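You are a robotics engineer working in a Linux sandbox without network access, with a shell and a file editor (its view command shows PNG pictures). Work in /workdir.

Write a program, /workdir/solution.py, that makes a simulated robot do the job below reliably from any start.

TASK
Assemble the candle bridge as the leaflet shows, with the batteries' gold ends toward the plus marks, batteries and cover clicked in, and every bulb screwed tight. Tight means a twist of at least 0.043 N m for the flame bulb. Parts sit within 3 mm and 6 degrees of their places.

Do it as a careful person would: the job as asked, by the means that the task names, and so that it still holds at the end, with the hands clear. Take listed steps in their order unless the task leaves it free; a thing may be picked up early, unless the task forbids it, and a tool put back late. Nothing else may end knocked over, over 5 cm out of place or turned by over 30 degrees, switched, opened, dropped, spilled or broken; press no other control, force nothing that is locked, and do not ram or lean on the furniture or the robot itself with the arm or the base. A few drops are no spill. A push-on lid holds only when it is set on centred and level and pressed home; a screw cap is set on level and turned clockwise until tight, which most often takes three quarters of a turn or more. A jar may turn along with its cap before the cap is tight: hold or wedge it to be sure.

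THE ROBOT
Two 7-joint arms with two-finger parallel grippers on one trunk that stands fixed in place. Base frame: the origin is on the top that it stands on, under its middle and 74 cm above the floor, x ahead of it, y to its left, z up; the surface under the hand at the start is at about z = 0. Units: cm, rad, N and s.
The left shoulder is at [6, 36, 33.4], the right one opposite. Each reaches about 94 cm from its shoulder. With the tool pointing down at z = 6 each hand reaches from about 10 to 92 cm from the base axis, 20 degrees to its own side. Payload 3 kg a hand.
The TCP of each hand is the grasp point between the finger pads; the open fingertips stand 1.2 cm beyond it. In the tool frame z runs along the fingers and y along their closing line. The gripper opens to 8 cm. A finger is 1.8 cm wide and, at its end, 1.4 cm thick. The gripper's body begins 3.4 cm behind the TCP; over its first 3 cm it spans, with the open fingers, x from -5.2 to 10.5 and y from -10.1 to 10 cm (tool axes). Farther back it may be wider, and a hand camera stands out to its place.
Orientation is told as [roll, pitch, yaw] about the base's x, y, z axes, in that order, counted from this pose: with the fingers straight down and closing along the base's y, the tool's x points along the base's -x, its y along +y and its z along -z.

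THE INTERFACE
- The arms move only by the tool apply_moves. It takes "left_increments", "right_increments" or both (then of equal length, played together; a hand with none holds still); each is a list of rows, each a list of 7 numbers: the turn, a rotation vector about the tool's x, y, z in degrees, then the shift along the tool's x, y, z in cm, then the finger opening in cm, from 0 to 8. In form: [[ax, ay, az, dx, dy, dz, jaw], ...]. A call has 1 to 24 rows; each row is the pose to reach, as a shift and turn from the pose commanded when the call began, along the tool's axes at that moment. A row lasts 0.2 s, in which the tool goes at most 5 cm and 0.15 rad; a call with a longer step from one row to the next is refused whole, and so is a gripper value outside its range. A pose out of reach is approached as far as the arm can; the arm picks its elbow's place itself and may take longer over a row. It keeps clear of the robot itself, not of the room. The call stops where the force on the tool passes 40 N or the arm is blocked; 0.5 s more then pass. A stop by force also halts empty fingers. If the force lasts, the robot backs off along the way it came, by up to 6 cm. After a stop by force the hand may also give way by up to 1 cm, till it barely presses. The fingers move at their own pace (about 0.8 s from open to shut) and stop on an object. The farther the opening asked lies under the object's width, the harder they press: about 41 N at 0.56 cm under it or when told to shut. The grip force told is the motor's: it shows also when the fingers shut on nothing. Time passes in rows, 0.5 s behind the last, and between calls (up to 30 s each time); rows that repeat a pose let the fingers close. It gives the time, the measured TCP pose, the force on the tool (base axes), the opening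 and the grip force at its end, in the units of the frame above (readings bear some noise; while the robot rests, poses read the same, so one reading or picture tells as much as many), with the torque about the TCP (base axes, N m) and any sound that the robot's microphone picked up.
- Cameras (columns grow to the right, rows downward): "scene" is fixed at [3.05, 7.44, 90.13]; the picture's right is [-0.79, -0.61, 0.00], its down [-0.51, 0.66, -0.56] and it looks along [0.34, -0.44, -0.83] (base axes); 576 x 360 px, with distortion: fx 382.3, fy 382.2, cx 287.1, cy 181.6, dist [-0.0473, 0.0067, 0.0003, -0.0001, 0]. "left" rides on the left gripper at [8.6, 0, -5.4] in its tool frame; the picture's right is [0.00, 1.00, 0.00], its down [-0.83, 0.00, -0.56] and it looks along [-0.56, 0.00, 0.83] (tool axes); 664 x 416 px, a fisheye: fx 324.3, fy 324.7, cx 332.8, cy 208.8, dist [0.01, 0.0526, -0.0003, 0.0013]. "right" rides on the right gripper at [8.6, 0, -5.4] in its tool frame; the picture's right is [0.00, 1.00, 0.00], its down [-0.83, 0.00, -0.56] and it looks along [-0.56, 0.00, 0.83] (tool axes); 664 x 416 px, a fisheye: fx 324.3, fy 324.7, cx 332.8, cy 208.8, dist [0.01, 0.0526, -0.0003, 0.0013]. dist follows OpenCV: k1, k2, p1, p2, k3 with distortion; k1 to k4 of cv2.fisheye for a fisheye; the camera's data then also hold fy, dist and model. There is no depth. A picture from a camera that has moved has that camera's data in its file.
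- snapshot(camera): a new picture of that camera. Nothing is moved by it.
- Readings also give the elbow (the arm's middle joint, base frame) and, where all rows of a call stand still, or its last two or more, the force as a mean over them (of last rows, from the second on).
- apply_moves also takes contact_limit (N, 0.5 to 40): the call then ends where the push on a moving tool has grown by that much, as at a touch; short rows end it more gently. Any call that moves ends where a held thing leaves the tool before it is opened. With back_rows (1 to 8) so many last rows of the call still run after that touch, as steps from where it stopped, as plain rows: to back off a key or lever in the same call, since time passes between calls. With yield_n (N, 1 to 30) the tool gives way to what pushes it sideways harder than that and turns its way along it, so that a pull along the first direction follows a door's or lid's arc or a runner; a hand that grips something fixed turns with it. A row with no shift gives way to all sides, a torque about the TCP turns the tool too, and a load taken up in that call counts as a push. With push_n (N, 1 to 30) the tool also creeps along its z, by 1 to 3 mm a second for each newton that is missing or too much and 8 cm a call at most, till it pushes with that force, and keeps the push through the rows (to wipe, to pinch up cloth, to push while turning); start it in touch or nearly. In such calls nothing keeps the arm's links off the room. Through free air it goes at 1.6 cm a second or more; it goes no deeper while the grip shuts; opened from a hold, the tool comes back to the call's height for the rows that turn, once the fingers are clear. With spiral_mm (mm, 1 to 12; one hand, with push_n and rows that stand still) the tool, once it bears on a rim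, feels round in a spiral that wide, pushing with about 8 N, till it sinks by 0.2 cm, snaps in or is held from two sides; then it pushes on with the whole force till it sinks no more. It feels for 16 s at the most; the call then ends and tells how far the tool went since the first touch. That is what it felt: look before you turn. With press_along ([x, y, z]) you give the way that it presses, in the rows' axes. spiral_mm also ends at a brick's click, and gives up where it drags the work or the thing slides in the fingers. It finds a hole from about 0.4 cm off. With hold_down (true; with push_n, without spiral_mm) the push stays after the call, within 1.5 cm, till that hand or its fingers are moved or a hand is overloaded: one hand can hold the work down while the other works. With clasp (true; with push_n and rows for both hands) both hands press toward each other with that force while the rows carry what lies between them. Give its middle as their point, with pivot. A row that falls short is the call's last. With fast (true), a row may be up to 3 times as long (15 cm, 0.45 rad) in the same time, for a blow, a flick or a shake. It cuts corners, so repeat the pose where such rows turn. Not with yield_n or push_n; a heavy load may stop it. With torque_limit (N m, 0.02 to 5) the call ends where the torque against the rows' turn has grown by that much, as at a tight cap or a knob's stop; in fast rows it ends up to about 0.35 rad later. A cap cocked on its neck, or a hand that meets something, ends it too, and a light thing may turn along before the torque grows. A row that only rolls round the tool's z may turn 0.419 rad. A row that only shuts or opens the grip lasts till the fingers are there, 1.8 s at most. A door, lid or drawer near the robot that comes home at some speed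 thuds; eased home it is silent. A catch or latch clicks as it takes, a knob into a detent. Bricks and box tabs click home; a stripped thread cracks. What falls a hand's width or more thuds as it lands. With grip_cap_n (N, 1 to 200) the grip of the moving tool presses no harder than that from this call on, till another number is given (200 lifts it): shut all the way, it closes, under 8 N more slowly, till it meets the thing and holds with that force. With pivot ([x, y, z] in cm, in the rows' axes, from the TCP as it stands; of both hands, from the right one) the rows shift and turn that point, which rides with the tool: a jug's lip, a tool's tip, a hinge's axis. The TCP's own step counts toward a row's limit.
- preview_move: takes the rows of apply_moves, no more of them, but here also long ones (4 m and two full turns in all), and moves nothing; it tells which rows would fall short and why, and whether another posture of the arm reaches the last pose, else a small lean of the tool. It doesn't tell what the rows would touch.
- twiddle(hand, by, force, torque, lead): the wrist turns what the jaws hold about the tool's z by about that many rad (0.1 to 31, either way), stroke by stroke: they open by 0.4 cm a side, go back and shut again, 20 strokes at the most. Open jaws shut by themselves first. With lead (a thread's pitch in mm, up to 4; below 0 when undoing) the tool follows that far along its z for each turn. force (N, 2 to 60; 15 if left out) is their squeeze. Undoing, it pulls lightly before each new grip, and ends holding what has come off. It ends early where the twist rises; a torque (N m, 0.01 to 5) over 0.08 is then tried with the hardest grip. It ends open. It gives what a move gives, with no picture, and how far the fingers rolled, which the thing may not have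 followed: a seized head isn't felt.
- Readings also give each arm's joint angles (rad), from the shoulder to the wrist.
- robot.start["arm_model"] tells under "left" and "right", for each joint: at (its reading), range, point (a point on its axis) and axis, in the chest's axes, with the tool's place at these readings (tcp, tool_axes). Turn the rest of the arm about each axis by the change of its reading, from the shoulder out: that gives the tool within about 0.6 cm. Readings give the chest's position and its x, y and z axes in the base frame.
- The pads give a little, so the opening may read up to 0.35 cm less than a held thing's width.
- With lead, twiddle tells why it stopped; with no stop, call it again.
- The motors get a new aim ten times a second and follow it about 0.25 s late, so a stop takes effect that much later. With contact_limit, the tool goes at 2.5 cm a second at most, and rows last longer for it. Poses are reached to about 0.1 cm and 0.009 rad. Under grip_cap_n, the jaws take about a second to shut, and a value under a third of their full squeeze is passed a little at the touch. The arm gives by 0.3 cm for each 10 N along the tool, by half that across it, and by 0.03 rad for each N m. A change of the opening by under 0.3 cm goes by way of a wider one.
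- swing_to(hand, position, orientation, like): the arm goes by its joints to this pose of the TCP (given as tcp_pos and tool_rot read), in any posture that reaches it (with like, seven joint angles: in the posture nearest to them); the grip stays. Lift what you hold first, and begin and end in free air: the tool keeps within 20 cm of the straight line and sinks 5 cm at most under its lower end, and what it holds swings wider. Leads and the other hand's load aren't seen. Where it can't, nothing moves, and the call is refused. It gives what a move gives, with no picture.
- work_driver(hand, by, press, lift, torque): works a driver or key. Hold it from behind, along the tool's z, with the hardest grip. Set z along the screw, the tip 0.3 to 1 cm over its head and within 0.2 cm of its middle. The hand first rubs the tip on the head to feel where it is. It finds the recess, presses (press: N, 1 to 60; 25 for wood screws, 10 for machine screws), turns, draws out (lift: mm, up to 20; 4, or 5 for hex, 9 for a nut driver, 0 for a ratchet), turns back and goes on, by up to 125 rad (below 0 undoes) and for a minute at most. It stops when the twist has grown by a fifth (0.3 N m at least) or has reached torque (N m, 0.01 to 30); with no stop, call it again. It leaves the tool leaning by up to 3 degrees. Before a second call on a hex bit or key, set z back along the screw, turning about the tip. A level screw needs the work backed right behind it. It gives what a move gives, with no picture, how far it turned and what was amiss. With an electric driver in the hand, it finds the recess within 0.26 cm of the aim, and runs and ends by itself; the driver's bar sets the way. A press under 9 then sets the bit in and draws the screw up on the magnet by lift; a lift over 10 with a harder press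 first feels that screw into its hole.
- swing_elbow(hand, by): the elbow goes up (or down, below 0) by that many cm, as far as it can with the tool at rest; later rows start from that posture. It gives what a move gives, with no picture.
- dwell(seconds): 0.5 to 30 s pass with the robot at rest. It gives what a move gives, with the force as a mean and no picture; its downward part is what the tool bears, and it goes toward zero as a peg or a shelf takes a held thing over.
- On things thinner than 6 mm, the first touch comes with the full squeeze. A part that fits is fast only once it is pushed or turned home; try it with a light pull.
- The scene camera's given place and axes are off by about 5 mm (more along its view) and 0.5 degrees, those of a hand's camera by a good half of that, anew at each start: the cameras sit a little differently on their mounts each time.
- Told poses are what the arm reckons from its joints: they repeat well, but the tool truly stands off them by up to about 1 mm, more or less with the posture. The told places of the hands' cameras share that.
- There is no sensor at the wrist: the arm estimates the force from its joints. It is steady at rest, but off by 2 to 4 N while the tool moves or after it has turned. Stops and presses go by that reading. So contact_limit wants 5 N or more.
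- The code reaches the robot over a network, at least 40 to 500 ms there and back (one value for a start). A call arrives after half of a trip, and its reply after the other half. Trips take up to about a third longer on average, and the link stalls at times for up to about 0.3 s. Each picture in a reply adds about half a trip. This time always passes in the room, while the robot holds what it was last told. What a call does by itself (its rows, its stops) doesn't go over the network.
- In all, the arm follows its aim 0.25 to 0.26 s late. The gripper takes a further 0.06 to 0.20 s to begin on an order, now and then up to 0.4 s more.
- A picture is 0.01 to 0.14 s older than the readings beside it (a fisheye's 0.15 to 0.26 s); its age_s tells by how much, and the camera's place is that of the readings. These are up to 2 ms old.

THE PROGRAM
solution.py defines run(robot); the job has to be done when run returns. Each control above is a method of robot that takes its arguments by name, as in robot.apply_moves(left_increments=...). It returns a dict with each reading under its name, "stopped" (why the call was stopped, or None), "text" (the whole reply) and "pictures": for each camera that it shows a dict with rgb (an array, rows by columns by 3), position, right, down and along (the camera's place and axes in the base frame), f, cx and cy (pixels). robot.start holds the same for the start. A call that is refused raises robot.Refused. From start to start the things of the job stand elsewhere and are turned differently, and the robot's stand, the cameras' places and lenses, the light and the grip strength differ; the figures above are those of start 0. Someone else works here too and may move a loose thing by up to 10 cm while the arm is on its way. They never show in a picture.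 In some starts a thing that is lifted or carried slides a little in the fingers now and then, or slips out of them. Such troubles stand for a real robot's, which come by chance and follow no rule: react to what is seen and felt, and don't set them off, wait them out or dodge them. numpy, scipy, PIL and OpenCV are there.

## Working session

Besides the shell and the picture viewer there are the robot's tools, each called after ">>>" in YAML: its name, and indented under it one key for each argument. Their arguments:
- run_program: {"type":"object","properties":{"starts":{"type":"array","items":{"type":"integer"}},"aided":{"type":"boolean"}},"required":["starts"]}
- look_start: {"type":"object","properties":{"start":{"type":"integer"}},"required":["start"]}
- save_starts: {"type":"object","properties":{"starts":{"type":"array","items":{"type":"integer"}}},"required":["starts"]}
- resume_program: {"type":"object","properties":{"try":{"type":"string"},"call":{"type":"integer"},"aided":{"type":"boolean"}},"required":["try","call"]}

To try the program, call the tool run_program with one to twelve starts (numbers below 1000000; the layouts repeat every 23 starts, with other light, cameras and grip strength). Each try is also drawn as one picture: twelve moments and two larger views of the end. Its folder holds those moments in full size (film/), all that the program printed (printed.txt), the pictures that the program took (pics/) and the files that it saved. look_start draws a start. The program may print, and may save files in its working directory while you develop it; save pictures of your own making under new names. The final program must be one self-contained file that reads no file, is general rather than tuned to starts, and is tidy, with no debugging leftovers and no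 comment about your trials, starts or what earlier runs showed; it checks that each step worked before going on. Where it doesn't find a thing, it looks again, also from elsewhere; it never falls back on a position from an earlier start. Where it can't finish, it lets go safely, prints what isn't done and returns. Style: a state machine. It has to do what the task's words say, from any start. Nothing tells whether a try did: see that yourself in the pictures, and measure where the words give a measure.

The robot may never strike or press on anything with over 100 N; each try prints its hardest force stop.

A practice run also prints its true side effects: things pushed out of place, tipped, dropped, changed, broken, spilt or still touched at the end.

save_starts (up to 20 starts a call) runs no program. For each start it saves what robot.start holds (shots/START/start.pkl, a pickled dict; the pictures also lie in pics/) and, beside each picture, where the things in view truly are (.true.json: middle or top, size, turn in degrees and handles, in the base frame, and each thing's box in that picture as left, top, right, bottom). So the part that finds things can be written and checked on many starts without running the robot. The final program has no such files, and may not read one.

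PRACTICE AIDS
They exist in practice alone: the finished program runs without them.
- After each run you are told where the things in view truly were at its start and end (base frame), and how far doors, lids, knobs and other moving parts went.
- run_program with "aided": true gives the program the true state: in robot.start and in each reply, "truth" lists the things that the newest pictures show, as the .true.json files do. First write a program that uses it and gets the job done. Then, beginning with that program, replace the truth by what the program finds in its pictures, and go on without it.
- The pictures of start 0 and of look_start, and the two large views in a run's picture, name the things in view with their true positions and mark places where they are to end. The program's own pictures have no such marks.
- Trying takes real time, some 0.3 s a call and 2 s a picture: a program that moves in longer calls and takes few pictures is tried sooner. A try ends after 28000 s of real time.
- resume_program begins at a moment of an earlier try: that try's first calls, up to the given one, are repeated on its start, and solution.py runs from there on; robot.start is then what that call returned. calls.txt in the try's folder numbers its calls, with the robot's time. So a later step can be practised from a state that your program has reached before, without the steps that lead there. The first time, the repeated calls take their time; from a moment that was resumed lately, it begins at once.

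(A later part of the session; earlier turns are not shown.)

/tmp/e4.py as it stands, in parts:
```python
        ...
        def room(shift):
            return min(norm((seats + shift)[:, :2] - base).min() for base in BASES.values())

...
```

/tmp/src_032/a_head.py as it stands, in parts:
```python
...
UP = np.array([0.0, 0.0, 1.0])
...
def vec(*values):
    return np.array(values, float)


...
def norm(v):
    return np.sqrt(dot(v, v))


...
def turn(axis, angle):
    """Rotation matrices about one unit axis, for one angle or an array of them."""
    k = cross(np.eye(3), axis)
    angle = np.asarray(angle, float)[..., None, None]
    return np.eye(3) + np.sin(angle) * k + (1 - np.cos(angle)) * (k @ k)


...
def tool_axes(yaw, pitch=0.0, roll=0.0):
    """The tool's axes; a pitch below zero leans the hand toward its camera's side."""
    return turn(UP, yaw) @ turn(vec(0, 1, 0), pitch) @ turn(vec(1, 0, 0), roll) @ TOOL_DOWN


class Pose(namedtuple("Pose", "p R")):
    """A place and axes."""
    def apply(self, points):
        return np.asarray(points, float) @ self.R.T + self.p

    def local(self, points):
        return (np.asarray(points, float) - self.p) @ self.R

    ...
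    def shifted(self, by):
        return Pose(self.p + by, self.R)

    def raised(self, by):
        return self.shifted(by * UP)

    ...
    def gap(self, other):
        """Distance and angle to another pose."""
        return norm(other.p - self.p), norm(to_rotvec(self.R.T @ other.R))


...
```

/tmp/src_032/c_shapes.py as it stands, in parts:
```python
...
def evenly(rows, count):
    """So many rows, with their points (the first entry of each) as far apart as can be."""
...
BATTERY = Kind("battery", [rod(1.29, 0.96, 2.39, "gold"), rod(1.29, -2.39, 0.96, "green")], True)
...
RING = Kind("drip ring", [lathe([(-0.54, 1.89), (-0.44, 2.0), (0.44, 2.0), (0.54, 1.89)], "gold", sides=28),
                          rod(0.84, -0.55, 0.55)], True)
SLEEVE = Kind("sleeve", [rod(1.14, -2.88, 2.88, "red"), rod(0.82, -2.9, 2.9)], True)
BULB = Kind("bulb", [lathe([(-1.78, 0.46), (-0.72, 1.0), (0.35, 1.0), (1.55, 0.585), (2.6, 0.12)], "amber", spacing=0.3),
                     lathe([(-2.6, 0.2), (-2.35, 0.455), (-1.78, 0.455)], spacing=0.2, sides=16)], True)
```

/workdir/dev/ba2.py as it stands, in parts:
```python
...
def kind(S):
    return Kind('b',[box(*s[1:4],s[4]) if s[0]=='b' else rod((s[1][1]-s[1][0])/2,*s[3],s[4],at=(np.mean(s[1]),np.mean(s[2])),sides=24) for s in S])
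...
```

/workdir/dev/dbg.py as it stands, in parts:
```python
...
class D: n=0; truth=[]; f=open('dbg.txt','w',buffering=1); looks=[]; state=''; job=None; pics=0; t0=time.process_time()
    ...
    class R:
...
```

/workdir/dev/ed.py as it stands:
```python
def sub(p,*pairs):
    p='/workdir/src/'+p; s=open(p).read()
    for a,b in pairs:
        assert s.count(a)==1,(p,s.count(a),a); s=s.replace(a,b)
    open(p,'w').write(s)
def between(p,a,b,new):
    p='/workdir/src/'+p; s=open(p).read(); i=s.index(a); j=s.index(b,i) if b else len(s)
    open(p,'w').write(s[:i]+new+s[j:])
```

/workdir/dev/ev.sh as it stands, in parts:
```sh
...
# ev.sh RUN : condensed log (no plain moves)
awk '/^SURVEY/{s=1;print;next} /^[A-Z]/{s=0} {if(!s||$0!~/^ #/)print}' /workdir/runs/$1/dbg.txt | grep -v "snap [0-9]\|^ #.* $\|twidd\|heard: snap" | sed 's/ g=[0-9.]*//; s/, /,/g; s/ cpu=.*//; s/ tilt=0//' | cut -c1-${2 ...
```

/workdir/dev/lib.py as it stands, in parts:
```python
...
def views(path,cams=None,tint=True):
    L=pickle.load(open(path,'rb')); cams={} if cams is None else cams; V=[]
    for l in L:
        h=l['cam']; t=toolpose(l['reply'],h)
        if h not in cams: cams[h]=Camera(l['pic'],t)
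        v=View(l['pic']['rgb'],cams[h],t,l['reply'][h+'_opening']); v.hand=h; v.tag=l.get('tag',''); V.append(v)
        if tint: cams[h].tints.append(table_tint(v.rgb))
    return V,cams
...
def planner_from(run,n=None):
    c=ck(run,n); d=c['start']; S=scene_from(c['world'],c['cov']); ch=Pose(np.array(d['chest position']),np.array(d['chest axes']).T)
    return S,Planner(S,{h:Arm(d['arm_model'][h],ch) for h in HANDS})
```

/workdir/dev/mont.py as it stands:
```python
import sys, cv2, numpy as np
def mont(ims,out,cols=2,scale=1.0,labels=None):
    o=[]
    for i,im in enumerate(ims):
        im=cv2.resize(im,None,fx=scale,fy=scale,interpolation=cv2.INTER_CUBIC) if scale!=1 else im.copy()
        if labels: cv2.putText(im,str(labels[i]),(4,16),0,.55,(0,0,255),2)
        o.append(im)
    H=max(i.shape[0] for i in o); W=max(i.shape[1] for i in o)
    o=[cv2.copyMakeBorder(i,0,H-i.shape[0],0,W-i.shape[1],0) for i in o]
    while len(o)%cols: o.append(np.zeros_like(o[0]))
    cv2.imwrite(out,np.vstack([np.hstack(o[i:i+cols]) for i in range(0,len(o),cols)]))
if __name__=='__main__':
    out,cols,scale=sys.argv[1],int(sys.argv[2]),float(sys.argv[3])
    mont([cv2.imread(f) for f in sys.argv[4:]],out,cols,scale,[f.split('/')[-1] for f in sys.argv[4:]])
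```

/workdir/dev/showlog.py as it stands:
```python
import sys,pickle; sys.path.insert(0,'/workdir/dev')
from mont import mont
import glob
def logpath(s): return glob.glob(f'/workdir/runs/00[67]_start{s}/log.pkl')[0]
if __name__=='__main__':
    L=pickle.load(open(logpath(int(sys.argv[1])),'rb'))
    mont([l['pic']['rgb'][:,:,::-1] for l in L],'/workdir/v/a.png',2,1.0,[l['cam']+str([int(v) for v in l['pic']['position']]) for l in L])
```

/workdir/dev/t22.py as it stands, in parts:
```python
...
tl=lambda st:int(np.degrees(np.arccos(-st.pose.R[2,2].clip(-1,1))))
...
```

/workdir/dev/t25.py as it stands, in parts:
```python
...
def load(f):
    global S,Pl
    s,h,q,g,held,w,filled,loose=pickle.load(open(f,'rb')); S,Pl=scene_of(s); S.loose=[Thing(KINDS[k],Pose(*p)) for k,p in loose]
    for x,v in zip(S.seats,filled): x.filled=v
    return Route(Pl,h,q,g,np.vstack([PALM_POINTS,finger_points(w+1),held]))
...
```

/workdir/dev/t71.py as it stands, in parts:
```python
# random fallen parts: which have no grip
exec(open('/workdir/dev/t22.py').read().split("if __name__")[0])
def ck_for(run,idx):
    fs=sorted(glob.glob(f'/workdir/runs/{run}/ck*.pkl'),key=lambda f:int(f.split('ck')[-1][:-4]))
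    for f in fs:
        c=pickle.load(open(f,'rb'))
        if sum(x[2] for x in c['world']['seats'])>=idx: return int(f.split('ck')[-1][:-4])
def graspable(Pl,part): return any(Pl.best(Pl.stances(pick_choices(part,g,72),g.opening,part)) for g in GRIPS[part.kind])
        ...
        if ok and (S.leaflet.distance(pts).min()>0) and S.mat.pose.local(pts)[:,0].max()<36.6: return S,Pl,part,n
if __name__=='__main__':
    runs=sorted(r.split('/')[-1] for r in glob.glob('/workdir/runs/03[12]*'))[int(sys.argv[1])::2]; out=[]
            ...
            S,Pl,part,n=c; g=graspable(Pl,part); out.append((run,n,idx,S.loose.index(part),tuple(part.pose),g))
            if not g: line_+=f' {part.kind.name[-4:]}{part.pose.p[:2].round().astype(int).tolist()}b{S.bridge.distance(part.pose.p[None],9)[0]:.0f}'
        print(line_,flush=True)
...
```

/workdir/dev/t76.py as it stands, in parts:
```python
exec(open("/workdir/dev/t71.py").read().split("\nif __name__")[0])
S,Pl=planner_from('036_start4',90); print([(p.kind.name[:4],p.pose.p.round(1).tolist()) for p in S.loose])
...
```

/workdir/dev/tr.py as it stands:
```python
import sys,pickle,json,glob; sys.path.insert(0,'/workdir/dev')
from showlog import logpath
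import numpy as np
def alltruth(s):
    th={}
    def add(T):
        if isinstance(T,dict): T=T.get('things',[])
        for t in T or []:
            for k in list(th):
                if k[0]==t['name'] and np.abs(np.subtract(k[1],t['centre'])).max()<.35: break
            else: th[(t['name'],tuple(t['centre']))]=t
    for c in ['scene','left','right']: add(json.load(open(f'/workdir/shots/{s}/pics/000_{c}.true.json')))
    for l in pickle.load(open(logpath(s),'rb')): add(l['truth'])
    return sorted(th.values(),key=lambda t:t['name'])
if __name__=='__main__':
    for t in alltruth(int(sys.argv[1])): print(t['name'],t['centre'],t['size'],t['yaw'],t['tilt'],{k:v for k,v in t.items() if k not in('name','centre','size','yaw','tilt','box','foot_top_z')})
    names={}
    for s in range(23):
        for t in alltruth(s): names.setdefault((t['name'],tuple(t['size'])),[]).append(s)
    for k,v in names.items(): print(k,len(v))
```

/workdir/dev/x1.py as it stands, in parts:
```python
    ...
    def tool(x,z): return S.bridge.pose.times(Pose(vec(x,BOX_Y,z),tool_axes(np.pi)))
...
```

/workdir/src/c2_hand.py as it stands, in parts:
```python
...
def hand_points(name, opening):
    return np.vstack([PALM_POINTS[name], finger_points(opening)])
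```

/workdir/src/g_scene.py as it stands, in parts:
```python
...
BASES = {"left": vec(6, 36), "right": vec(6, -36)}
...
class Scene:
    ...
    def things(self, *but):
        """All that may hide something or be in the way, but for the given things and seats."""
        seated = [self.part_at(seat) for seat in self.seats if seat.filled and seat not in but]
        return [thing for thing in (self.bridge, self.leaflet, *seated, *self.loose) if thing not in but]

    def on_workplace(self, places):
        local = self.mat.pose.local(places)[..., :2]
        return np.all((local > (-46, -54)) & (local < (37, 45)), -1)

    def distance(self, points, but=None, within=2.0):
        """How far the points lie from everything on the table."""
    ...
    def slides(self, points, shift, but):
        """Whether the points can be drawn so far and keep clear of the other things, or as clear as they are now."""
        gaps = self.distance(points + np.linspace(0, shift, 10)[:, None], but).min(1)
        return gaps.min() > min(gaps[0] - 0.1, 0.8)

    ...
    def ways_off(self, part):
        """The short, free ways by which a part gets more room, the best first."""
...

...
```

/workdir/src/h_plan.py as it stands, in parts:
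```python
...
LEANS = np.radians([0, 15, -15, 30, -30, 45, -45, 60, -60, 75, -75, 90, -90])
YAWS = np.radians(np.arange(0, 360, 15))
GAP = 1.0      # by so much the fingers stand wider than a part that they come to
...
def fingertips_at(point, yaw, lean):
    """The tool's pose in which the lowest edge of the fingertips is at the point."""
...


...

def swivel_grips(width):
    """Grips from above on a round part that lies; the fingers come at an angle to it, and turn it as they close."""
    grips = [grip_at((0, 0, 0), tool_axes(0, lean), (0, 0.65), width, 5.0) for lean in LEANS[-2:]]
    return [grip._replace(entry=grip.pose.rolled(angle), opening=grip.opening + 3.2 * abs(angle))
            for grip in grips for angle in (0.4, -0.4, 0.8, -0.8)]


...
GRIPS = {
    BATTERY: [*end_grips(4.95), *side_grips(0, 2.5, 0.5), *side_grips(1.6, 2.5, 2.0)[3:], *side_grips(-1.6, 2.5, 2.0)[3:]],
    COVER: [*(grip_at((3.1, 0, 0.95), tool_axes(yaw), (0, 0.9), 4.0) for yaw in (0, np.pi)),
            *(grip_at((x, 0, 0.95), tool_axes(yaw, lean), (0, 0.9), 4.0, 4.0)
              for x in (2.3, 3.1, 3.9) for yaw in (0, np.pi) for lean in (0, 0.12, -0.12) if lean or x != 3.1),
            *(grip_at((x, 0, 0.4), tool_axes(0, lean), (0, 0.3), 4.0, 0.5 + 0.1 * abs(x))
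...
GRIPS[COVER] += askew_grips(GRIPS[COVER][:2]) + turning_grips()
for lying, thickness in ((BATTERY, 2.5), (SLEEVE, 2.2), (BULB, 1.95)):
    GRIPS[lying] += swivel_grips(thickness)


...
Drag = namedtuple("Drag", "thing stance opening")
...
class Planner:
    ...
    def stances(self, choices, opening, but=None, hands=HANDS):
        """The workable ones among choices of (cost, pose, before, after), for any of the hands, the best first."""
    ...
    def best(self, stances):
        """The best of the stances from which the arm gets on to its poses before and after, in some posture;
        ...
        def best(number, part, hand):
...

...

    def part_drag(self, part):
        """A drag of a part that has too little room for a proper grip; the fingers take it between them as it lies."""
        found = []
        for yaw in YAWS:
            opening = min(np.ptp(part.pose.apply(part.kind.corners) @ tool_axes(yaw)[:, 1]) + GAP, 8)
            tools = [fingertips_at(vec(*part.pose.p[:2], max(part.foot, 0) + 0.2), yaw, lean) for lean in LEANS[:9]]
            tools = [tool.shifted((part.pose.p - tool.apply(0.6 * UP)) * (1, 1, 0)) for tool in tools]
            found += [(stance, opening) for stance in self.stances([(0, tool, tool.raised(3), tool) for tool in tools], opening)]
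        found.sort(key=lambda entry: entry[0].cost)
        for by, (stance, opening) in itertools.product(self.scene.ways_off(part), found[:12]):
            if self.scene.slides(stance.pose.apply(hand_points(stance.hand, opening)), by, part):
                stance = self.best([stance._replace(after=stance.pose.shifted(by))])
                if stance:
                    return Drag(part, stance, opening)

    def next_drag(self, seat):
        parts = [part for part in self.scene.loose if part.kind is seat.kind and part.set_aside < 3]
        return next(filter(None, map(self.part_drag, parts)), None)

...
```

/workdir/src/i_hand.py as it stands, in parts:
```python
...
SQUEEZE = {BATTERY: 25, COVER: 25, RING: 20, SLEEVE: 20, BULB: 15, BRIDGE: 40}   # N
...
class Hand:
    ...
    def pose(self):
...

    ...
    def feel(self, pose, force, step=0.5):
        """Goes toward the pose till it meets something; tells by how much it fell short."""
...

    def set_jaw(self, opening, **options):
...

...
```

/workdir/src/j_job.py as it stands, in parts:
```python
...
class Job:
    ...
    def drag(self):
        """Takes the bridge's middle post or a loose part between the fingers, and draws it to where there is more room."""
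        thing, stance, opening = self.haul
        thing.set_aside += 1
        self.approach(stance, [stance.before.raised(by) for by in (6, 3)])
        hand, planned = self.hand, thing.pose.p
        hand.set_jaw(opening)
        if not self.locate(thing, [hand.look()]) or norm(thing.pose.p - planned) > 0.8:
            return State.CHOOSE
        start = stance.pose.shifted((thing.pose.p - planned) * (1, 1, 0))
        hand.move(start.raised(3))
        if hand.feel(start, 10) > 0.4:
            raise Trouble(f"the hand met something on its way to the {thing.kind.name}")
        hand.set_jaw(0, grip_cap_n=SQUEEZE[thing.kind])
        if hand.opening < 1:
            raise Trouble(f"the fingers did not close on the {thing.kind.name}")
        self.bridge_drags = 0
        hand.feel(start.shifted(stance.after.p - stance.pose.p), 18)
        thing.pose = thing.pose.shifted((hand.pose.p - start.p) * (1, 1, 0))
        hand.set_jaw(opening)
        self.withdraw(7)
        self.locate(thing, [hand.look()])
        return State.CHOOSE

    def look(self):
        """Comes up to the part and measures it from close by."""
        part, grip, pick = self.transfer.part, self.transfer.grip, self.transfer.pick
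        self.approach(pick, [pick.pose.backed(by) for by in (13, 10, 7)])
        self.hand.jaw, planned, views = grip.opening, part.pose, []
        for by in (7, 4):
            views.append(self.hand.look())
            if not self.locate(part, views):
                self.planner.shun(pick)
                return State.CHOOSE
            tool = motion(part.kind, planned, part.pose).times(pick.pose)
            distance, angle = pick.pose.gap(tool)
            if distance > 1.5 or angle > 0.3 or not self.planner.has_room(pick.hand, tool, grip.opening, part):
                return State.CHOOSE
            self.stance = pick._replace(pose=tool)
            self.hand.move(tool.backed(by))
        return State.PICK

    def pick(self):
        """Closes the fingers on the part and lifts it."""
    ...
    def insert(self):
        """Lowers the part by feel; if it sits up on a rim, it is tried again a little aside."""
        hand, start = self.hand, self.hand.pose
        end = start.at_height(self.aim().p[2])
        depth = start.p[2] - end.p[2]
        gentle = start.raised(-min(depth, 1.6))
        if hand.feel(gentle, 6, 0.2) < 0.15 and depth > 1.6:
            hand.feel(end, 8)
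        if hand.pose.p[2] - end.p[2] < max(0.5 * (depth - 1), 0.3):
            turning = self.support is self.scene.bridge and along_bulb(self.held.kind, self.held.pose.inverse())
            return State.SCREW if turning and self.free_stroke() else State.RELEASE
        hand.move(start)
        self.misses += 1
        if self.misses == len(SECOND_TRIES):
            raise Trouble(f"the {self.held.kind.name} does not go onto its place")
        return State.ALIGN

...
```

```bash
cd /workdir; N=$(grep -n "TROUBLE the sleeve does not" runs/037_start192/dbg.txt | head -1| cut -d: -f1); sed -n "$((N-92)),$((N-48))p" runs/037_start192/dbg.txt | sed 's/ cpu=.*//; s/, /,/g; s/ g=[0-9.]*//' | grep -v "snap\|dwell" | cut -c1-130 | grep -v "^ALIGN\|^LOOK\|^RECOVER\|^CHOOSE"| head -48; grep -n "INSERT sleeve at +0" runs/037_start192/dbg.txt | tail -1
```

```text
 #455 swing l t=744 p=[53.7,12.93,13.18] r=[-0.0,-0.53,-0.76] F=[1.7,-0.5,-0.3] o=2.76 [-0.3,0.4,0.6,2.6,-0.2,-0.2,-0.3] 
   sleeve ev=0.67 ag=0.52 p=[59.95,7.03,1.14] ax=[0.76,-0.64,-0.0] err=[-0.15,0.03,0.14] tilt=90 
 #458 apply* l t=748 p=[55.69,10.59,7.97] r=[0.0,-0.52,-0.7] F=[0.5,1.0,0.0] o=3.17  
   sleeve ev=0.50 ag=0.53 p=[59.99,7.06,1.13] ax=[0.77,-0.63,-0.0] err=[-0.11,0.06,0.13] tilt=90 
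 #461 apply* l t=752 p=[56.85,9.62,5.38] r=[0.0,-0.52,-0.69] F=[0.1,0.1,0.8] o=3.17  
PICK sleeve at +0 cm
 #462 apply* l t=754 p=[58.41,8.36,1.93] r=[-0.0,-0.53,-0.68] F=[0.4,1.0,0.6] o=3.17  
 #463 apply l t=756 p=[58.4,8.37,1.9] r=[-0.0,-0.53,-0.68] F=[0.6,0.8,0.4] o=2.04  
 #464 apply l t=757 p=[58.38,8.38,7.91] r=[-0.0,-0.52,-0.68] F=[-0.3,0.6,-0.9] o=2.04  
   held d=[-0.04,0.0,0.06] rot=[0.0,-0.01,0.0] ev=0.24 ag=0.63 err=[-0.05,0.05,0.08] tilt=90
CARRY sleeve at +0 cm
 #467 swing l t=760 p=[58.49,8.42,11.54] r=[-0.0,-0.52,-0.68] F=[-0.4,-0.2,-0.9] o=2.04 [0.1,0.5,0.3,2.4,0.0,-0.2,-0.3] 
 #468 swing l t=761 p=[58.44,8.45,15.24] r=[-0.0,-0.52,-0.68] F=[0.1,-0.2,-1.5] o=2.04 [0.1,0.4,0.4,2.4,0.0,-0.1,-0.3] 
 #469 swing l t=762 p=[58.45,8.47,29.98] r=[-0.01,-0.52,-0.67] F=[0.0,-1.1,-1.3] o=2.04 [-0.2,0.0,0.7,2.3,0.3,0.3,-0.5] 
 #470 swing l t=764 p=[42.79,-12.93,26.58] r=[-0.39,0.21,-0.94] F=[-1.6,-0.3,-0.9] o=2.04 [0.4,0.4,0.5,1.7,0.2,1.3,-0.1] 
 #471 swing l t=766 p=[23.47,-15.97,25.69] r=[0.0,1.05,-1.04] F=[-1.5,-0.7,0.7] o=2.04 [1.0,0.9,0.2,1.1,0.1,2.3,0.3] 
   held d=[-0.17,0.0,0.19] rot=[-0.0,-0.0,-0.0] ev=0.18 ag=0.74 err=[0.19,-0.22,-0.01] tilt=174
   bridge agree=0.77 p=[22.64,-18.77,-0.09] err=[-0.06,0.03,-0.09] tilt=0 yaw=-5.2/-5.0
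 #474 apply* l t=770 p=[23.3,-16.01,20.98] r=[0.0,1.05,-1.04] F=[-0.2,-0.3,-1.6] o=2.04  
   held d=[-0.17,-0.01,0.25] rot=[0.0,0.02,0.01] ev=0.27 ag=0.82 err=[0.14,-0.21,-0.07] tilt=174
   bridge agree=0.76 p=[22.64,-18.79,-0.06] err=[-0.06,0.01,-0.06] tilt=0 yaw=-5.2/-5.0
 #477 apply l t=773 p=[23.37,-16.01,20.96] r=[0.01,1.03,-1.04] F=[0.5,-0.7,-2.0] o=2.04  
INSERT sleeve at +0 cm
 #478 apply* l t=775 p=[23.4,-16.04,20.06] r=[0.01,1.03,-1.04] F=[-1.0,1.3,1.0] o=2.04  
 #479 apply l t=776 p=[23.4,-16.01,20.94] r=[0.01,1.03,-1.04] F=[-0.6,0.9,0.6] o=2.04  
   held d=[-0.18,-0.0,0.27] rot=[0.0,0.02,0.0] ev=0.28 ag=0.74 err=[0.17,-0.15,-0.12] tilt=175
   bridge agree=0.71 p=[22.66,-18.78,-0.05] err=[-0.04,0.02,-0.05] tilt=0 yaw=-5.2/-5.0
 #482 apply l t=778 p=[23.42,-16.01,21.05] r=[-0.0,1.03,-1.05] F=[-1.4,0.5,1.1] o=2.04  
   held d=[-0.19,-0.0,0.27] rot=[0.0,0.02,0.0] ev=0.29 ag=0.77 err=[0.17,-0.16,-0.14] tilt=176
   bridge agree=0.74 p=[22.66,-18.78,-0.04] err=[-0.04,0.02,-0.04] tilt=0 yaw=-5.2/-5.0
 #485 apply l t=780 p=[23.33,-16.1,21.02] r=[-0.0,1.03,-1.05] F=[-0.8,0.6,0.8] o=2.04  
INSERT sleeve at +0 cm
 #486 apply* l t=782 p=[23.37,-16.09,20.05] r=[-0.0,1.03,-1.05] F=[0.7,1.2,0.5] o=2.04  
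 #487 apply l t=783 p=[23.38,-16.1,21.04] r=[0.01,1.03,-1.04] F=[1.2,2.0,-1.4] o=2.04  
845:INSERT sleeve at +0 cm cpu=64/334
```

```bash
cd /workdir; export OMP_NUM_THREADS=1 OPENBLAS_NUM_THREADS=1; cat > dev/t79.py <<'E'
# moved-by-someone events
exec(open('/workdir/dev/lib.py').read())
for d in sorted(glob.glob('/workdir/runs/03[127]_*')):
    run=d.split('/')[-1]; fs=sorted(glob.glob(d+'/ck*.pkl'),key=lambda f:int(f.split('ck')[-1][:-4]))
    P=open(d+'/printed.txt').read(); first=pickle.load(open(fs[0],'rb'))['world']['loose']; seen=[(k,p[0]) for k,p,a in first]; ev=[]
    for f in fs[1:]:
        L=pickle.load(open(f,'rb'))['world']['loose']
        for k,p,a in L:
            same=[q for kk,q in seen if kk==k]
            if same and min(norm(q-p[0]) for q in same)>2 and not a:
                q=min(same,key=lambda q:norm(q-p[0])); ev.append(f"{k[-4:]}{p[0].round(0).astype(int).tolist()}d{norm(q-p[0]):.0f}")
            seen.append((k,p[0]))
    print(run[:3],run[-3:],'empty',P.count('closed to 0.0'),'left',P.count('left the'),' '.join(ev))
E
python3 dev/t79.py
```

```text
031 164 empty 0 left 0 
031 168 empty 1 left 0 ring[71, 34, 1]d9
031 171 empty 0 left 0 
031 172 empty 0 left 0 
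031 174 empty 1 left 0 ring[69, 29, 1]d9
031 176 empty 0 left 0 
031 178 empty 0 left 0 ring[64, 14, 1]d19
031 180 empty 1 left 0 ring[23, -2, 1]d7
031 181 empty 0 left 0 
031 182 empty 0 left 1 eeve[39, 15, 1]d10 bulb[42, 7, 1]d6
032 161 empty 0 left 0 
032 162 empty 0 left 0 
032 163 empty 0 left 0 
032 165 empty 0 left 0 
032 166 empty 0 left 0 
032 167 empty 0 left 0 
032 170 empty 0 left 0 
032 173 empty 1 left 2 tery[48, -23, 1]d7
032 175 empty 0 left 0 
032 177 empty 0 left 2 ring[66, -1, 1]d33 eeve[16, -20, 1]d4
037 187 empty 1 left 0 ring[9, 0, 1]d6
037 190 empty 0 left 0 
037 192 empty 0 left 0 
037 194 empty 1 left 1 over[42, -53, 2]d13 ring[13, 27, 1]d8
037 197 empty 0 left 0 ring[17, 12, 1]d10
037 199 empty 1 left 0 tery[49, -14, 1]d10
037 200 empty 0 left 0 ring[66, -1, 1]d33
037 202 empty 0 left 0 
037 204 empty 1 left 0 tery[55, -42, 1]d6
037 206 empty 0 left 0 
```

```bash
cd /workdir; export OMP_NUM_THREADS=1 OPENBLAS_NUM_THREADS=1; python3 - <<'E'
import sys; sys.path.insert(0,'dev')
from ed import sub
sub('src/j_job.py',("            hand.feel(end, 8)\n","            hand.feel(end, 8, 0.2)\n"),
("""        for by in (7, 4):
            views.append""","""        for by in (min(7, pick.pose.gap(self.hand.pose)[0]), 4):
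            views.append"""))
sub('src/h_plan.py',("def swivel_grips(width):","def swivel_grips(width, angles):"),
("for grip in grips for angle in (0.4, -0.4, 0.8, -0.8)]","for grip in grips for angle in (*angles, *np.negative(angles))]"),
("""for lying, thickness in ((BATTERY, 2.5), (SLEEVE, 2.2), (BULB, 1.95)):
    GRIPS[lying] += swivel_grips(thickness)
""","""GRIPS[BATTERY] += swivel_grips(2.5, [0.4])
GRIPS[SLEEVE] += swivel_grips(2.2, [0.4, 0.8])
GRIPS[BULB] += swivel_grips(1.95, [0.4, 0.8])
"""))
E
cat > dev/t80.py <<'E'
# random moved parts: which have no grip
exec(open("/workdir/dev/t71.py").read().split("\nif __name__")[0])
if __name__=='__main__':
    runs=sorted(r.split('/')[-1] for r in glob.glob('/workdir/runs/03[127]_*')); by={int(r.split('start')[1])%23:r for r in runs}; runs=list(by.values())[int(sys.argv[1])::2]; out=[]
    for run in runs:
        rng=np.random.default_rng(int(run[-3:])); line_=run
        for idx,reps in ((0,8),(2,4),(3,14),(8,3),(13,3)):
            n=ck_for(run,idx)
            if n is None: continue
            S,Pl=planner_from(run,n); seat=S.seats[idx]; parts=[p for p in S.loose if p.kind is seat.kind]
            for k in range(reps*bool(parts)):
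                part=parts[k%len(parts)]; p0=part.pose
                for _ in range(50):
                    a=rng.uniform(0,6.28); c=p0.p+rng.uniform(5,10)*vec(np.cos(a),np.sin(a),0); R=turn(UP,rng.uniform(-.5,.5))@p0.R
                    c[2]=-(seat.kind.corners@R[2]).min(); part.pose=Pose(c,R); pts=part.pose.apply(part.kind.hull); S.keep_out,ko=S.keep_out[:1],S.keep_out
                    ok=S.on_workplace(c[None])[0] and S.distance(pts,part).min()>0.3 and min(norm(pts[:,:2]-B).min() for B in BASES.values())>9; S.keep_out=ko
                    if ok and S.leaflet.distance(pts).min()>0.3 and S.mat.pose.local(pts)[:,0].max()<36.3:
                        g=graspable(Pl,part); out.append((run,n,idx,S.loose.index(part),tuple(part.pose),g))
                        if not g: line_+=f' {part.kind.name[-4:]}{part.pose.p[:2].round().astype(int).tolist()}'
                        break
                part.pose=p0
        print(line_,flush=True)
    pickle.dump(out,open(f'/tmp/moved{sys.argv[1]}.pkl','wb')); print(len(out),sum(not o[-1] for o in out))
E
time (python3 dev/t80.py 0 > /tmp/o0 & python3 dev/t80.py 1 > /tmp/o1; wait); cat /tmp/o0 /tmp/o1
```

```text
037_start187 ring[53, 20]
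037_start194 tery[56, -33] tery[70, -32] ring[42, -2] ring[62, 13] ring[42, -2]
037_start197 tery[38, -28] ring[58, 3] ring[61, 15]
031_start178 over[15, -45]
037_start204
032_start161 ring[72, -21] bulb[60, -68]
032_start163 ring[57, 23]
032_start166 ring[65, -18] ring[58, -28]
032_start170 ring[40, 11] ring[40, 11]
032_start175
037_start192 ring[63, 9]
037_start206 tery[15, -44] ring[43, -15]
378 20
031_start168 over[19, -33] ring[71, 27]
031_start172 ring[14, 28] ring[60, 23] bulb[58, 5]
037_start199 tery[58, -23] ring[17, 32] ring[66, 22] ring[18, 43]
031_start180
031_start182 tery[61, -15] tery[69, -24] tery[69, -23] ring[4, 25]
032_start162 tery[67, -27] ring[58, 7] ring[57, 9]
032_start165 tery[14, -26] ring[3, 24] ring[17, 37] ring[43, 3] bulb[59, -11]
037_start190 ring[4, 25]
032_start173 tery[54, -33] ring[66, 19]
037_start200
037_start202 ring[45, -22] ring[68, -30] ring[18, -30]
352 27Traceback (most recent call last):
  File "<stdin>", line 3, in <module>
  File "/workdir/dev/ed.py", line 2, in sub
    p='/workdir/src/'+p; s=open(p).read()
                           ~~~~^^^
FileNotFoundError: [Errno 2] No such file or directory: '/workdir/src/src/j_job.py'

real	1m21.334s
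user	2m30.479s
sys	0m1.171s
```

```bash
cd /workdir; export OMP_NUM_THREADS=1 OPENBLAS_NUM_THREADS=1; cat dev/ed.py; grep -n "hand.feel(end, 8\|for by in (7, 4)\|def swivel_grips" src/*.py; ls -la /tmp/moved*.pkl
```

```text
def sub(p,*pairs):
    p='/workdir/src/'+p; s=open(p).read()
    for a,b in pairs:
        assert s.count(a)==1,(p,s.count(a),a); s=s.replace(a,b)
    open(p,'w').write(s)
def between(p,a,b,new):
    p='/workdir/src/'+p; s=open(p).read(); i=s.index(a); j=s.index(b,i) if b else len(s)
    open(p,'w').write(s[:i]+new+s[j:])
src/h_plan.py:53:def swivel_grips(width):
src/j_job.py:262:        for by in (7, 4):
src/j_job.py:332:            hand.feel(end, 8)
-rw-r--r-- 1 agent agent 69251 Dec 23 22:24 /tmp/moved0.pkl
-rw-r--r-- 1 agent agent 64539 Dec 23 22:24 /tmp/moved1.pkl
```

```bash
cd /workdir; export OMP_NUM_THREADS=1 OPENBLAS_NUM_THREADS=1; python3 - <<'E'
import sys; sys.path.insert(0,'dev')
from ed import sub
sub('j_job.py',("            hand.feel(end, 8)\n","            hand.feel(end, 8, 0.2)\n"),
("""        for by in (7, 4):
            views.append""","""        for by in (min(7, pick.pose.gap(self.hand.pose)[0]), 4):
            views.append"""))
sub('h_plan.py',("def swivel_grips(width):","def swivel_grips(width, angles):"),
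("for grip in grips for angle in (0.4, -0.4, 0.8, -0.8)]","for grip in grips for angle in (*angles, *np.negative(angles))]"),
("""for lying, thickness in ((BATTERY, 2.5), (SLEEVE, 2.2), (BULB, 1.95)):
    GRIPS[lying] += swivel_grips(thickness)
""","""GRIPS[BATTERY] += swivel_grips(2.5, [0.4])
GRIPS[SLEEVE] += swivel_grips(2.2, [0.4, 0.8])
GRIPS[BULB] += swivel_grips(1.95, [0.4, 0.8])
"""))
E
cat > dev/t81.py <<'E'
exec(open("/workdir/dev/t71.py").read().split("\nif __name__")[0])
def what(S,part):
    pts=part.pose.apply(part.kind.hull); d={'clut':S.clutter.distance(pts,0).min()}
    for t in (*S.things(part,S.leaflet),*S.keep_out): d[t.kind.name[:6]]=min(d.get(t.kind.name[:6],9),t.distance(pts).min())
    d['base']=min(norm(pts[:,:2]-B).min()-9 for B in BASES.values())
    return ' '.join(f'{k}{v:.1f}' for k,v in sorted(d.items(),key=lambda e:e[1])[:2] if v<3.9)
if __name__=='__main__':
  for run,n,idx,i,pose,g in pickle.load(open(f'/tmp/moved{sys.argv[1]}.pkl','rb')):
    if g: continue
    S,Pl=planner_from(run,n); part=S.loose[i]; part.pose=Pose(*pose); o=f'{run[-3:]} {part.kind.name[-4:]} {part.pose.p[:2].round()} {what(S,part)} : '; t0=time.time()
    aside=[x for x in S.loose if x is not part and norm(x.pose.p-part.pose.p)<11]; keep=list(S.loose); S.loose=[x for x in S.loose if x not in aside]
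    if aside and graspable(Pl,part): print(o,'neighbour'); continue
    S.loose=keep
    for k in range(3):
        r=Pl.part_drag(part)
        if not r: o+='STUCK'; break
        by=r.stance.after.p-r.stance.pose.p; part.pose=part.pose.shifted(by); o+=f'{r.stance.hand[0]}{tl(r.stance)}:{norm(by):.0f} '
        if graspable(Pl,part): o+='OK'; break
    print(o,' %.0fs'%(time.time()-t0),flush=True)
E
time (timeout 200 python3 dev/t81.py 0 > /tmp/o0 & timeout 200 python3 dev/t81.py 1 > /tmp/o1; wait); cat /tmp/o0 /tmp/o1; cat src/f_table.py
```

```text
187 ring [53. 20.] sleeve0.4 clut2.8 :  neighbour
194 tery [ 56. -33.] leafle0.8 clut1.1 : STUCK  1s
194 tery [ 70. -32.] leafle-0.1 surrou1.8 : STUCK  0s
194 ring [42. -2.] bridge0.6 bulb2.0 :  neighbour
194 ring [62. 13.] leafle-1.4 : STUCK  0s
194 ring [42. -2.] bridge0.4 bulb1.9 :  neighbour
197 tery [ 38. -28.] clut0.4 bridge2.7 : l0:10 OK  1s
197 ring [58.  3.] leafle-3.9 : STUCK  0s
197 ring [61. 15.] leafle-0.9 : STUCK  0s
178 over [ 15. -45.] base1.8 clut2.8 : STUCK  0s
161 ring [ 72. -21.] surrou0.5 sleeve3.4 :  neighbour
161 bulb [ 60. -68.] leafle-5.3 : STUCK  0s
163 ring [57. 23.] leafle-1.5 clut2.8 : STUCK  0s
166 ring [ 65. -18.] leafle-1.8 : STUCK  0s
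166 ring [ 58. -28.] leafle-3.5 : STUCK  0s
170 ring [40. 11.] sleeve1.1 clut1.6 :  neighbour
170 ring [40. 11.] sleeve0.6 clut0.8 :  neighbour
192 ring [63.  9.] sleeve0.6 :  neighbour
206 tery [ 15. -44.] base0.3 : STUCK  0s
206 ring [ 43. -15.] bridge0.7 sleeve0.9 :  neighbour
168 over [ 19. -33.] base1.2 : STUCK  0s
168 ring [71. 27.] surrou0.8 leafle2.9 : STUCK  0s
172 ring [14. 28.] base0.6 : STUCK  0s
172 ring [60. 23.] leafle-1.1 sleeve3.7 : STUCK  0s
172 bulb [58.  5.] leafle-3.6 : STUCK  0s
199 tery [ 58. -23.] leafle0.7 clut3.6 : r45:5 OK  0s
199 ring [17. 32.] base0.6 : STUCK  0s
199 ring [66. 22.] leafle-2.0 : STUCK  0s
199 ring [18. 43.] surrou2.0 base2.5 : STUCK  0s
182 tery [ 61. -15.] leafle-5.3 : STUCK  0s
182 tery [ 69. -24.] surrou3.2 leafle3.6 : STUCK  0s
182 tery [ 69. -23.] leafle2.0 surrou3.7 : STUCK  0s
182 ring [ 4. 25.] base0.1 : STUCK  0s
162 tery [ 67. -27.] leafle-4.7 : STUCK  0s
162 ring [58.  7.] leafle-4.2 : STUCK  0s
162 ring [57.  9.] leafle-3.5 clut3.2 : STUCK  0s
165 tery [ 14. -26.] base0.7 : STUCK  0s
165 ring [ 3. 24.] base1.7 : STUCK  0s
165 ring [17. 37.] base0.4 : STUCK  0s
165 ring [43.  3.] bridge0.8 bulb1.1 :  neighbour
165 bulb [ 59. -11.] leafle-4.2 : STUCK  0s
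190 ring [ 4. 25.] base0.6 : STUCK  0s
173 tery [ 54. -33.] leafle-4.7 : STUCK  0s
173 ring [66. 19.] surrou1.5 : STUCK  0s
202 ring [ 45. -22.] clut0.8 :  neighbour
202 ring [ 68. -30.] leafle-3.5 : STUCK  0s
202 ring [ 18. -30.] sleeve0.7 clut0.8 :  neighbour


# ---------------------------------------------------------------- the table

CELL = 0.4
FLOOR = np.stack(np.meshgrid(np.arange(-12, 80, CELL), np.arange(-110, 110, CELL), [0.0], indexing="ij"), -1)[:, :, 0]
MAT = Kind("mat", [box((-17, 17), (-36, 36), (-0.02, 0), "mat", 2.0)])
LEAFLET = Kind("leaflet", [box((0, 0.1), (-21, 21), (0, 29.7), "white", 1.0)])


def find_mat(views):
    """The green mat, which lies square to the robot."""
    points = FLOOR[::2, ::2]
    green = sum(view.colour_at("mat", points) * view.colour_at("open", points) for view in views)
    seen = sum(view.colour_at("open", points) for view in views)
    filled = ndimage.uniform_filter(green / (seen + 0.1), np.rint(np.ptp(MAT.corners[:, :2], axis=0) / (2 * CELL)).astype(int))
    mat = Thing(MAT, Pose(points[np.unravel_index(filled.argmax(), filled.shape)], np.eye(3)))
    fit(mat, views, (1.5, 1.5, 0, 0, 0, 0.01), span=30)
    return mat


def leaflet_at(mat, y):
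    """The leaflet leans back from the far edge of the mat."""
    return Thing(LEAFLET, mat.pose.times(Pose(vec(16.7, y, 0.9), turn(vec(0, 1, 0), 0.545))))


def find_leaflet(views, mat):
    tries = [leaflet_at(mat, y) for y in np.arange(-6, 6.1, 1.2)]
    for leaflet in tries:
        fit(leaflet, views, (0.4, 0.5, 0.01, 0, 0.003, 0.02), span=12)
    return max(tries, key=lambda leaflet: evidence(leaflet, views, ()) or 0)


class Clutter:
    """Where the table bears low things that have no model here, such as racks and trays."""

    HEIGHTS = {"things": 1.3, "dark wood": 2.1}

    def __init__(self):
        self.covered = {colour: np.zeros(FLOOR.shape[:2], bool) for colour in self.HEIGHTS}
        self.gaps = {colour: np.full(FLOOR.shape[:2], np.inf) for colour in self.HEIGHTS}

    def update(self, views, others):
        """A cell is bare if any view shows it so; it takes two views to call it covered."""
        points = FLOOR.reshape(-1, 3)
        counts, shares = np.zeros(len(points)), np.ones((len(self.HEIGHTS), len(points)))
        for view in views:
            cells = np.flatnonzero(norm(points - view.pose.p) < 1.6 * view.pose.p[2])
            cells = cells[view.shows(points[cells], others, 0.25)]
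            counts[cells] += 1
            for row, (colour, height) in zip(shares, self.HEIGHTS.items()):
                samples = [view.colour_at(colour, points[cells] + z * UP) for z in (0.1, 0.6 * height)]
                row[cells] = np.minimum(row[cells], np.minimum(*samples))
        for row, colour in zip(shares, self.HEIGHTS):
            covered = (row > 0.4) & ((counts > 1) | self.covered[colour].ravel())
            self.covered[colour] = ndimage.binary_opening(covered.reshape(FLOOR.shape[:2]), np.ones((2, 2)))
            self.gaps[colour] = CELL * (ndimage.distance_transform_edt(~self.covered[colour])
                                        - ndimage.distance_transform_edt(self.covered[colour]))

    def distance(self, points, above):
        """How far the points lie from the clutter that is higher than `above`; its middle may bear pegs."""
        cells = np.clip(np.rint((points[..., :2] - FLOOR[0, 0, :2]) / CELL).astype(int), 0, np.array(FLOOR.shape[:2]) - 1)
        gaps = {colour: gaps[cells[..., 0], cells[..., 1]] for colour, gaps in self.gaps.items()}
        layers = [(gaps[colour], height) for colour, height in self.HEIGHTS.items() if height > above + 0.6]
        if above < 0.4:
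            layers.append((gaps["things"] + 1.4, 3.0))
        return np.min([points[..., 2] + 9, *(np.maximum(gap, points[..., 2] - height) for gap, height in layers)], 0)
real	0m7.974s
user	0m13.235s
sys	0m0.283s
```

```bash
cd /workdir; export OMP_NUM_THREADS=1 OPENBLAS_NUM_THREADS=1; rm -rf dev/src_037; cp -r src dev/src_037; python3 - <<'E'
import sys; sys.path.insert(0,'dev')
from ed import sub,between
between('h_plan.py','    def part_drag(self, part):','    def next_drag','''    def holds(self, part):
        """Yields tools and their opening by which a part is drawn along: between the fingers as it lies, or under their tips."""
        hull = part.pose.apply(part.kind.hull)
        top = hull[:, 2].max()
        spots = evenly(hull[hull[:, 2] > top - 0.1][:, None], 8)[:, 0] * 0.8 + 0.2 * vec(*part.pose.p[:2], top - 1)
        for yaw in YAWS:
            tools = [fingertips_at(vec(*part.pose.p[:2], max(part.foot, 0) + 0.2), yaw, lean) for lean in LEANS[:9]]
            tools = [tool.shifted((part.pose.p - tool.apply(0.6 * UP)) * (1, 1, 0)) for tool in tools]
            yield tools, min(np.ptp(hull @ tool_axes(yaw)[:, 1]) + GAP, 8)
            if top < 3.3:
                yield [fingertips_at(spot, yaw, lean) for spot in spots for lean in LEANS[:9]], 0

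    def part_drag(self, part):
        """A drag of a part that has too little room for a proper grip; or None."""
        found = sorted(((stance, opening) for tools, opening in self.holds(part) for stance in
                        self.stances([(0, tool, tool.raised(3), tool) for tool in tools], opening, None if opening else part)),
                       key=lambda entry: entry[0].cost)
        for shut in (False, True):
            holds = [(stance, opening) for stance, opening in found if shut == (opening == 0)]
            for by, (stance, opening) in itertools.product(self.scene.ways_off(part), holds[:12]):
                if self.scene.slides(stance.pose.apply(hand_points(stance.hand, opening)), by, part):
                    stance = self.best([stance._replace(after=stance.pose.shifted(by))])
                    if stance:
                        return Drag(part, stance, opening)

''')
sub('j_job.py',("""        hand.set_jaw(0, grip_cap_n=SQUEEZE[thing.kind])
        if hand.opening < 1:
""","""        hand.set_jaw(0, grip_cap_n=SQUEEZE[thing.kind])
        if opening and hand.opening < 1:
"""),('''"""Takes the bridge's middle post or a loose part between the fingers, and draws it to where there is more room."""''',
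'''"""Takes hold of the bridge's middle post or of a loose part, and draws it to where there is more room."""'''))
E
time (timeout 200 python3 dev/t81.py 0 > /tmp/o0 & timeout 200 python3 dev/t81.py 1 > /tmp/o1; wait); cat /tmp/o0 /tmp/o1 | grep -v "neighbour"; cat dev/x31.py
```

```text
194 tery [ 56. -33.] leafle0.8 clut1.1 : STUCK  2s
194 tery [ 70. -32.] leafle-0.1 surrou1.8 : STUCK  1s
194 ring [62. 13.] leafle-1.4 : STUCK  1s
197 tery [ 38. -28.] clut0.4 bridge2.7 : l0:10 OK  3s
197 ring [58.  3.] leafle-3.9 : STUCK  1s
197 ring [61. 15.] leafle-0.9 : STUCK  1s
178 over [ 15. -45.] base1.8 clut2.8 : r59:10 OK  3s
161 bulb [ 60. -68.] leafle-5.3 : STUCK  0s
163 ring [57. 23.] leafle-1.5 clut2.8 : l29:5 OK  1s
166 ring [ 65. -18.] leafle-1.8 : STUCK  1s
166 ring [ 58. -28.] leafle-3.5 : STUCK  1s
206 tery [ 15. -44.] base0.3 : r59:10 STUCK  3s
168 over [ 19. -33.] base1.2 : l29:10 OK  1s
168 ring [71. 27.] surrou0.8 leafle2.9 : STUCK  1s
172 ring [14. 28.] base0.6 : STUCK  1s
172 ring [60. 23.] leafle-1.1 sleeve3.7 : STUCK  1s
172 bulb [58.  5.] leafle-3.6 : STUCK  0s
199 tery [ 58. -23.] leafle0.7 clut3.6 : r45:5 OK  1s
199 ring [17. 32.] base0.6 : STUCK  1s
199 ring [66. 22.] leafle-2.0 : STUCK  1s
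199 ring [18. 43.] surrou2.0 base2.5 : l45:10 OK  3s
182 tery [ 61. -15.] leafle-5.3 : STUCK  1s
182 tery [ 69. -24.] surrou3.2 leafle3.6 : r45:5 OK  1s
182 tery [ 69. -23.] leafle2.0 surrou3.7 : STUCK  1s
182 ring [ 4. 25.] base0.1 : STUCK  1s
162 tery [ 67. -27.] leafle-4.7 : STUCK  1s
162 ring [58.  7.] leafle-4.2 : STUCK  1s
162 ring [57.  9.] leafle-3.5 clut3.2 : STUCK  1s
165 tery [ 14. -26.] base0.7 : l29:10 OK  1s
165 ring [ 3. 24.] base1.7 : r29:5 OK  1s
165 ring [17. 37.] base0.4 : STUCK  1s
165 bulb [ 59. -11.] leafle-4.2 : STUCK  0s
190 ring [ 4. 25.] base0.6 : STUCK  1s
173 tery [ 54. -33.] leafle-4.7 : STUCK  1s
173 ring [66. 19.] surrou1.5 : l45:10 OK  1s
202 ring [ 68. -30.] leafle-3.5 : STUCK  1s

# ---- forced drags
import os
START=int(os.getcwd().split('start')[-1])
_sg=spot_goals
def spot_goals(part,spot): return [g for g in _sg(part,spot) if part.kind is RING or abs(g[1].R[2,2])<.5]
def script(s):
    global YAWS,LEANS
    S=s.scene; s.seat=S.seats[0]; s.bridge_drags=0; Y,L=YAWS,LEANS
    for kind in (BULB,BATTERY,RING):
        t=None
        for part in sorted((p for p in S.loose if p.kind is kind),key=lambda p:norm(p.pose.p-(40,0,0))):
            t=s.planner.set_aside(part,None)
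            if t: break
        if not t: continue
        s.transfer=t; yield State.LOOK
        part=S.loose[-1]
        if part.kind is not kind: say('  NOT LAID'); continue
        for k,off in enumerate((90,60,75,45)[:1 if kind is RING else 4]):
            if part not in S.loose: say('  LOST'); break
            a=heading(part.axis)+np.radians(off); YAWS=vec(a,a+np.pi); LEANS=np.radians([[0],[30,-30],[15,-15],[45,-45]][(k+START)%4])
            S.ways_off=lambda p:[v for v in sorted(7*COMPASS,key=lambda v:S.confinement((p.pose.p+v)[None],p)[0]) if S.slides(p,p.kind.hull,v)]
            s.haul=s.planner.part_drag(part); YAWS,LEANS=Y,L
            if not s.haul: say('  NO DRAG',off); continue
            st=s.haul.stance; p0=part.pose; yield State.DRAG
            say('  RESULT',kind.name,off,'tilt',r2(np.degrees(np.arccos(-st.pose.R[2,2])),0),'err',r2(part.pose.p-p0.p-st.after.p+st.pose.p,1),'turned',r2(np.degrees(wrap(heading(part.axis)-heading(p0.R[:,2]))),0),part in S.loose)
    yield State.FINISH
def choose(s):
    if not hasattr(D,'g'): D.g=script(s)
    s.stance=None
    return next(D.g)
Job.choose=choose
real	0m21.914s
user	0m39.619s
sys	0m0.231s
```

```bash
cd /workdir; export OMP_NUM_THREADS=1 OPENBLAS_NUM_THREADS=1; python3 - <<'E'
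import sys; sys.path.insert(0,'dev')
from ed import sub,between
sub('h_plan.py',("8)[:, 0] * 0.8 + 0.2 * vec(*part.pose.p[:2], top - 1)","12)[:, 0]\n        spots += 0.12 * (part.pose.p - spots) * (1, 1, 0) + (top - 0.2 - spots[:, 2:]) * UP"),
("for spot in spots for lean in LEANS[:9]], 0","for spot in spots for lean in TIP_LEANS], 0"),
("YAWS = np.radians","TIP_LEANS = np.radians([0, -20, -33, 30, 50])\nYAWS = np.radians"))
E
cat > dev/t82.py <<'E'
exec(open("/workdir/dev/t81.py").read().split("\nif __name__")[0])
k=int(sys.argv[1]); cases=pickle.load(open(f'/tmp/moved{k}.pkl','rb'))+pickle.load(open(f'/tmp/stuck{k}.pkl','rb'))
if k==0:
    S,Pl=planner_from('037_start194'); i=[p.kind for p in S.loose].index(RING); cases.insert(0,('037_start194',None,7,i,tuple(S.loose[i].pose),False))
for run,n,idx,i,pose,g in cases:
    if g: continue
    S,Pl=planner_from(run,n); part=S.loose[i]; part.pose=Pose(*pose); o=f'{run[-3:]} {part.kind.name[-4:]} {part.pose.p[:2].round()} {what(S,part)} : '; t0=time.time()
    if S.keep_out[1].distance(part.pose.p[None])[0]<-1: continue
    aside=[x for x in S.loose if x is not part and norm(x.pose.p-part.pose.p)<11]; keep=list(S.loose); S.loose=[x for x in S.loose if x not in aside]
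    if graspable(Pl,part): continue
    S.loose=keep
    for k in range(3):
        r=Pl.part_drag(part)
        if not r: o+='STUCK'; break
        by=r.stance.after.p-r.stance.pose.p; part.pose=part.pose.shifted(by); o+=f'{r.stance.hand[0]}{tl(r.stance)}{"T"*(r.opening==0)}:{norm(by):.0f} '
        if graspable(Pl,part): o+='OK'; break
    print(o,' %.0fs'%(time.time()-t0),flush=True)
E
time (timeout 100 python3 dev/t82.py 0 > /tmp/o0 & timeout 100 python3 dev/t82.py 1 > /tmp/o1; wait); cat /tmp/o0 /tmp/o1
```

```text
194 ring [13. 27.] base0.7 : r32T:10 OK  1s
194 tery [ 56. -33.] leafle0.8 clut1.1 : STUCK  2s
194 tery [ 70. -32.] leafle-0.1 surrou1.8 : STUCK  1s
194 ring [62. 13.] leafle-1.4 : STUCK  1s
168 over [ 19. -33.] base1.2 : l19T:10 OK  1s
168 ring [71. 27.] surrou0.8 leafle2.9 : STUCK  1s
172 ring [14. 28.] base0.6 : r32T:10 OK  1s
172 ring [60. 23.] leafle-1.1 sleeve3.7 : STUCK  1s
Traceback (most recent call last):
  File "/workdir/dev/t82.py", line 15, in <module>
    by=r.stance.after.p-r.stance.pose.p; part.pose=part.pose.shifted(by); o+=f'{r.stance.hand[0]}{tl(r.stance)}{"T"*(r.opening==0)}:{norm(by):.0f} '
                                                                                                                ~~~^^~~~~~~~~~~~~~
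TypeError: can't multiply sequence by non-int of type 'numpy.bool'
Traceback (most recent call last):
  File "/workdir/dev/t82.py", line 15, in <module>
    by=r.stance.after.p-r.stance.pose.p; part.pose=part.pose.shifted(by); o+=f'{r.stance.hand[0]}{tl(r.stance)}{"T"*(r.opening==0)}:{norm(by):.0f} '
                                                                                                                ~~~^^~~~~~~~~~~~~~
TypeError: can't multiply sequence by non-int of type 'numpy.bool'

real	0m8.983s
user	0m15.992s
sys	0m0.152s
```

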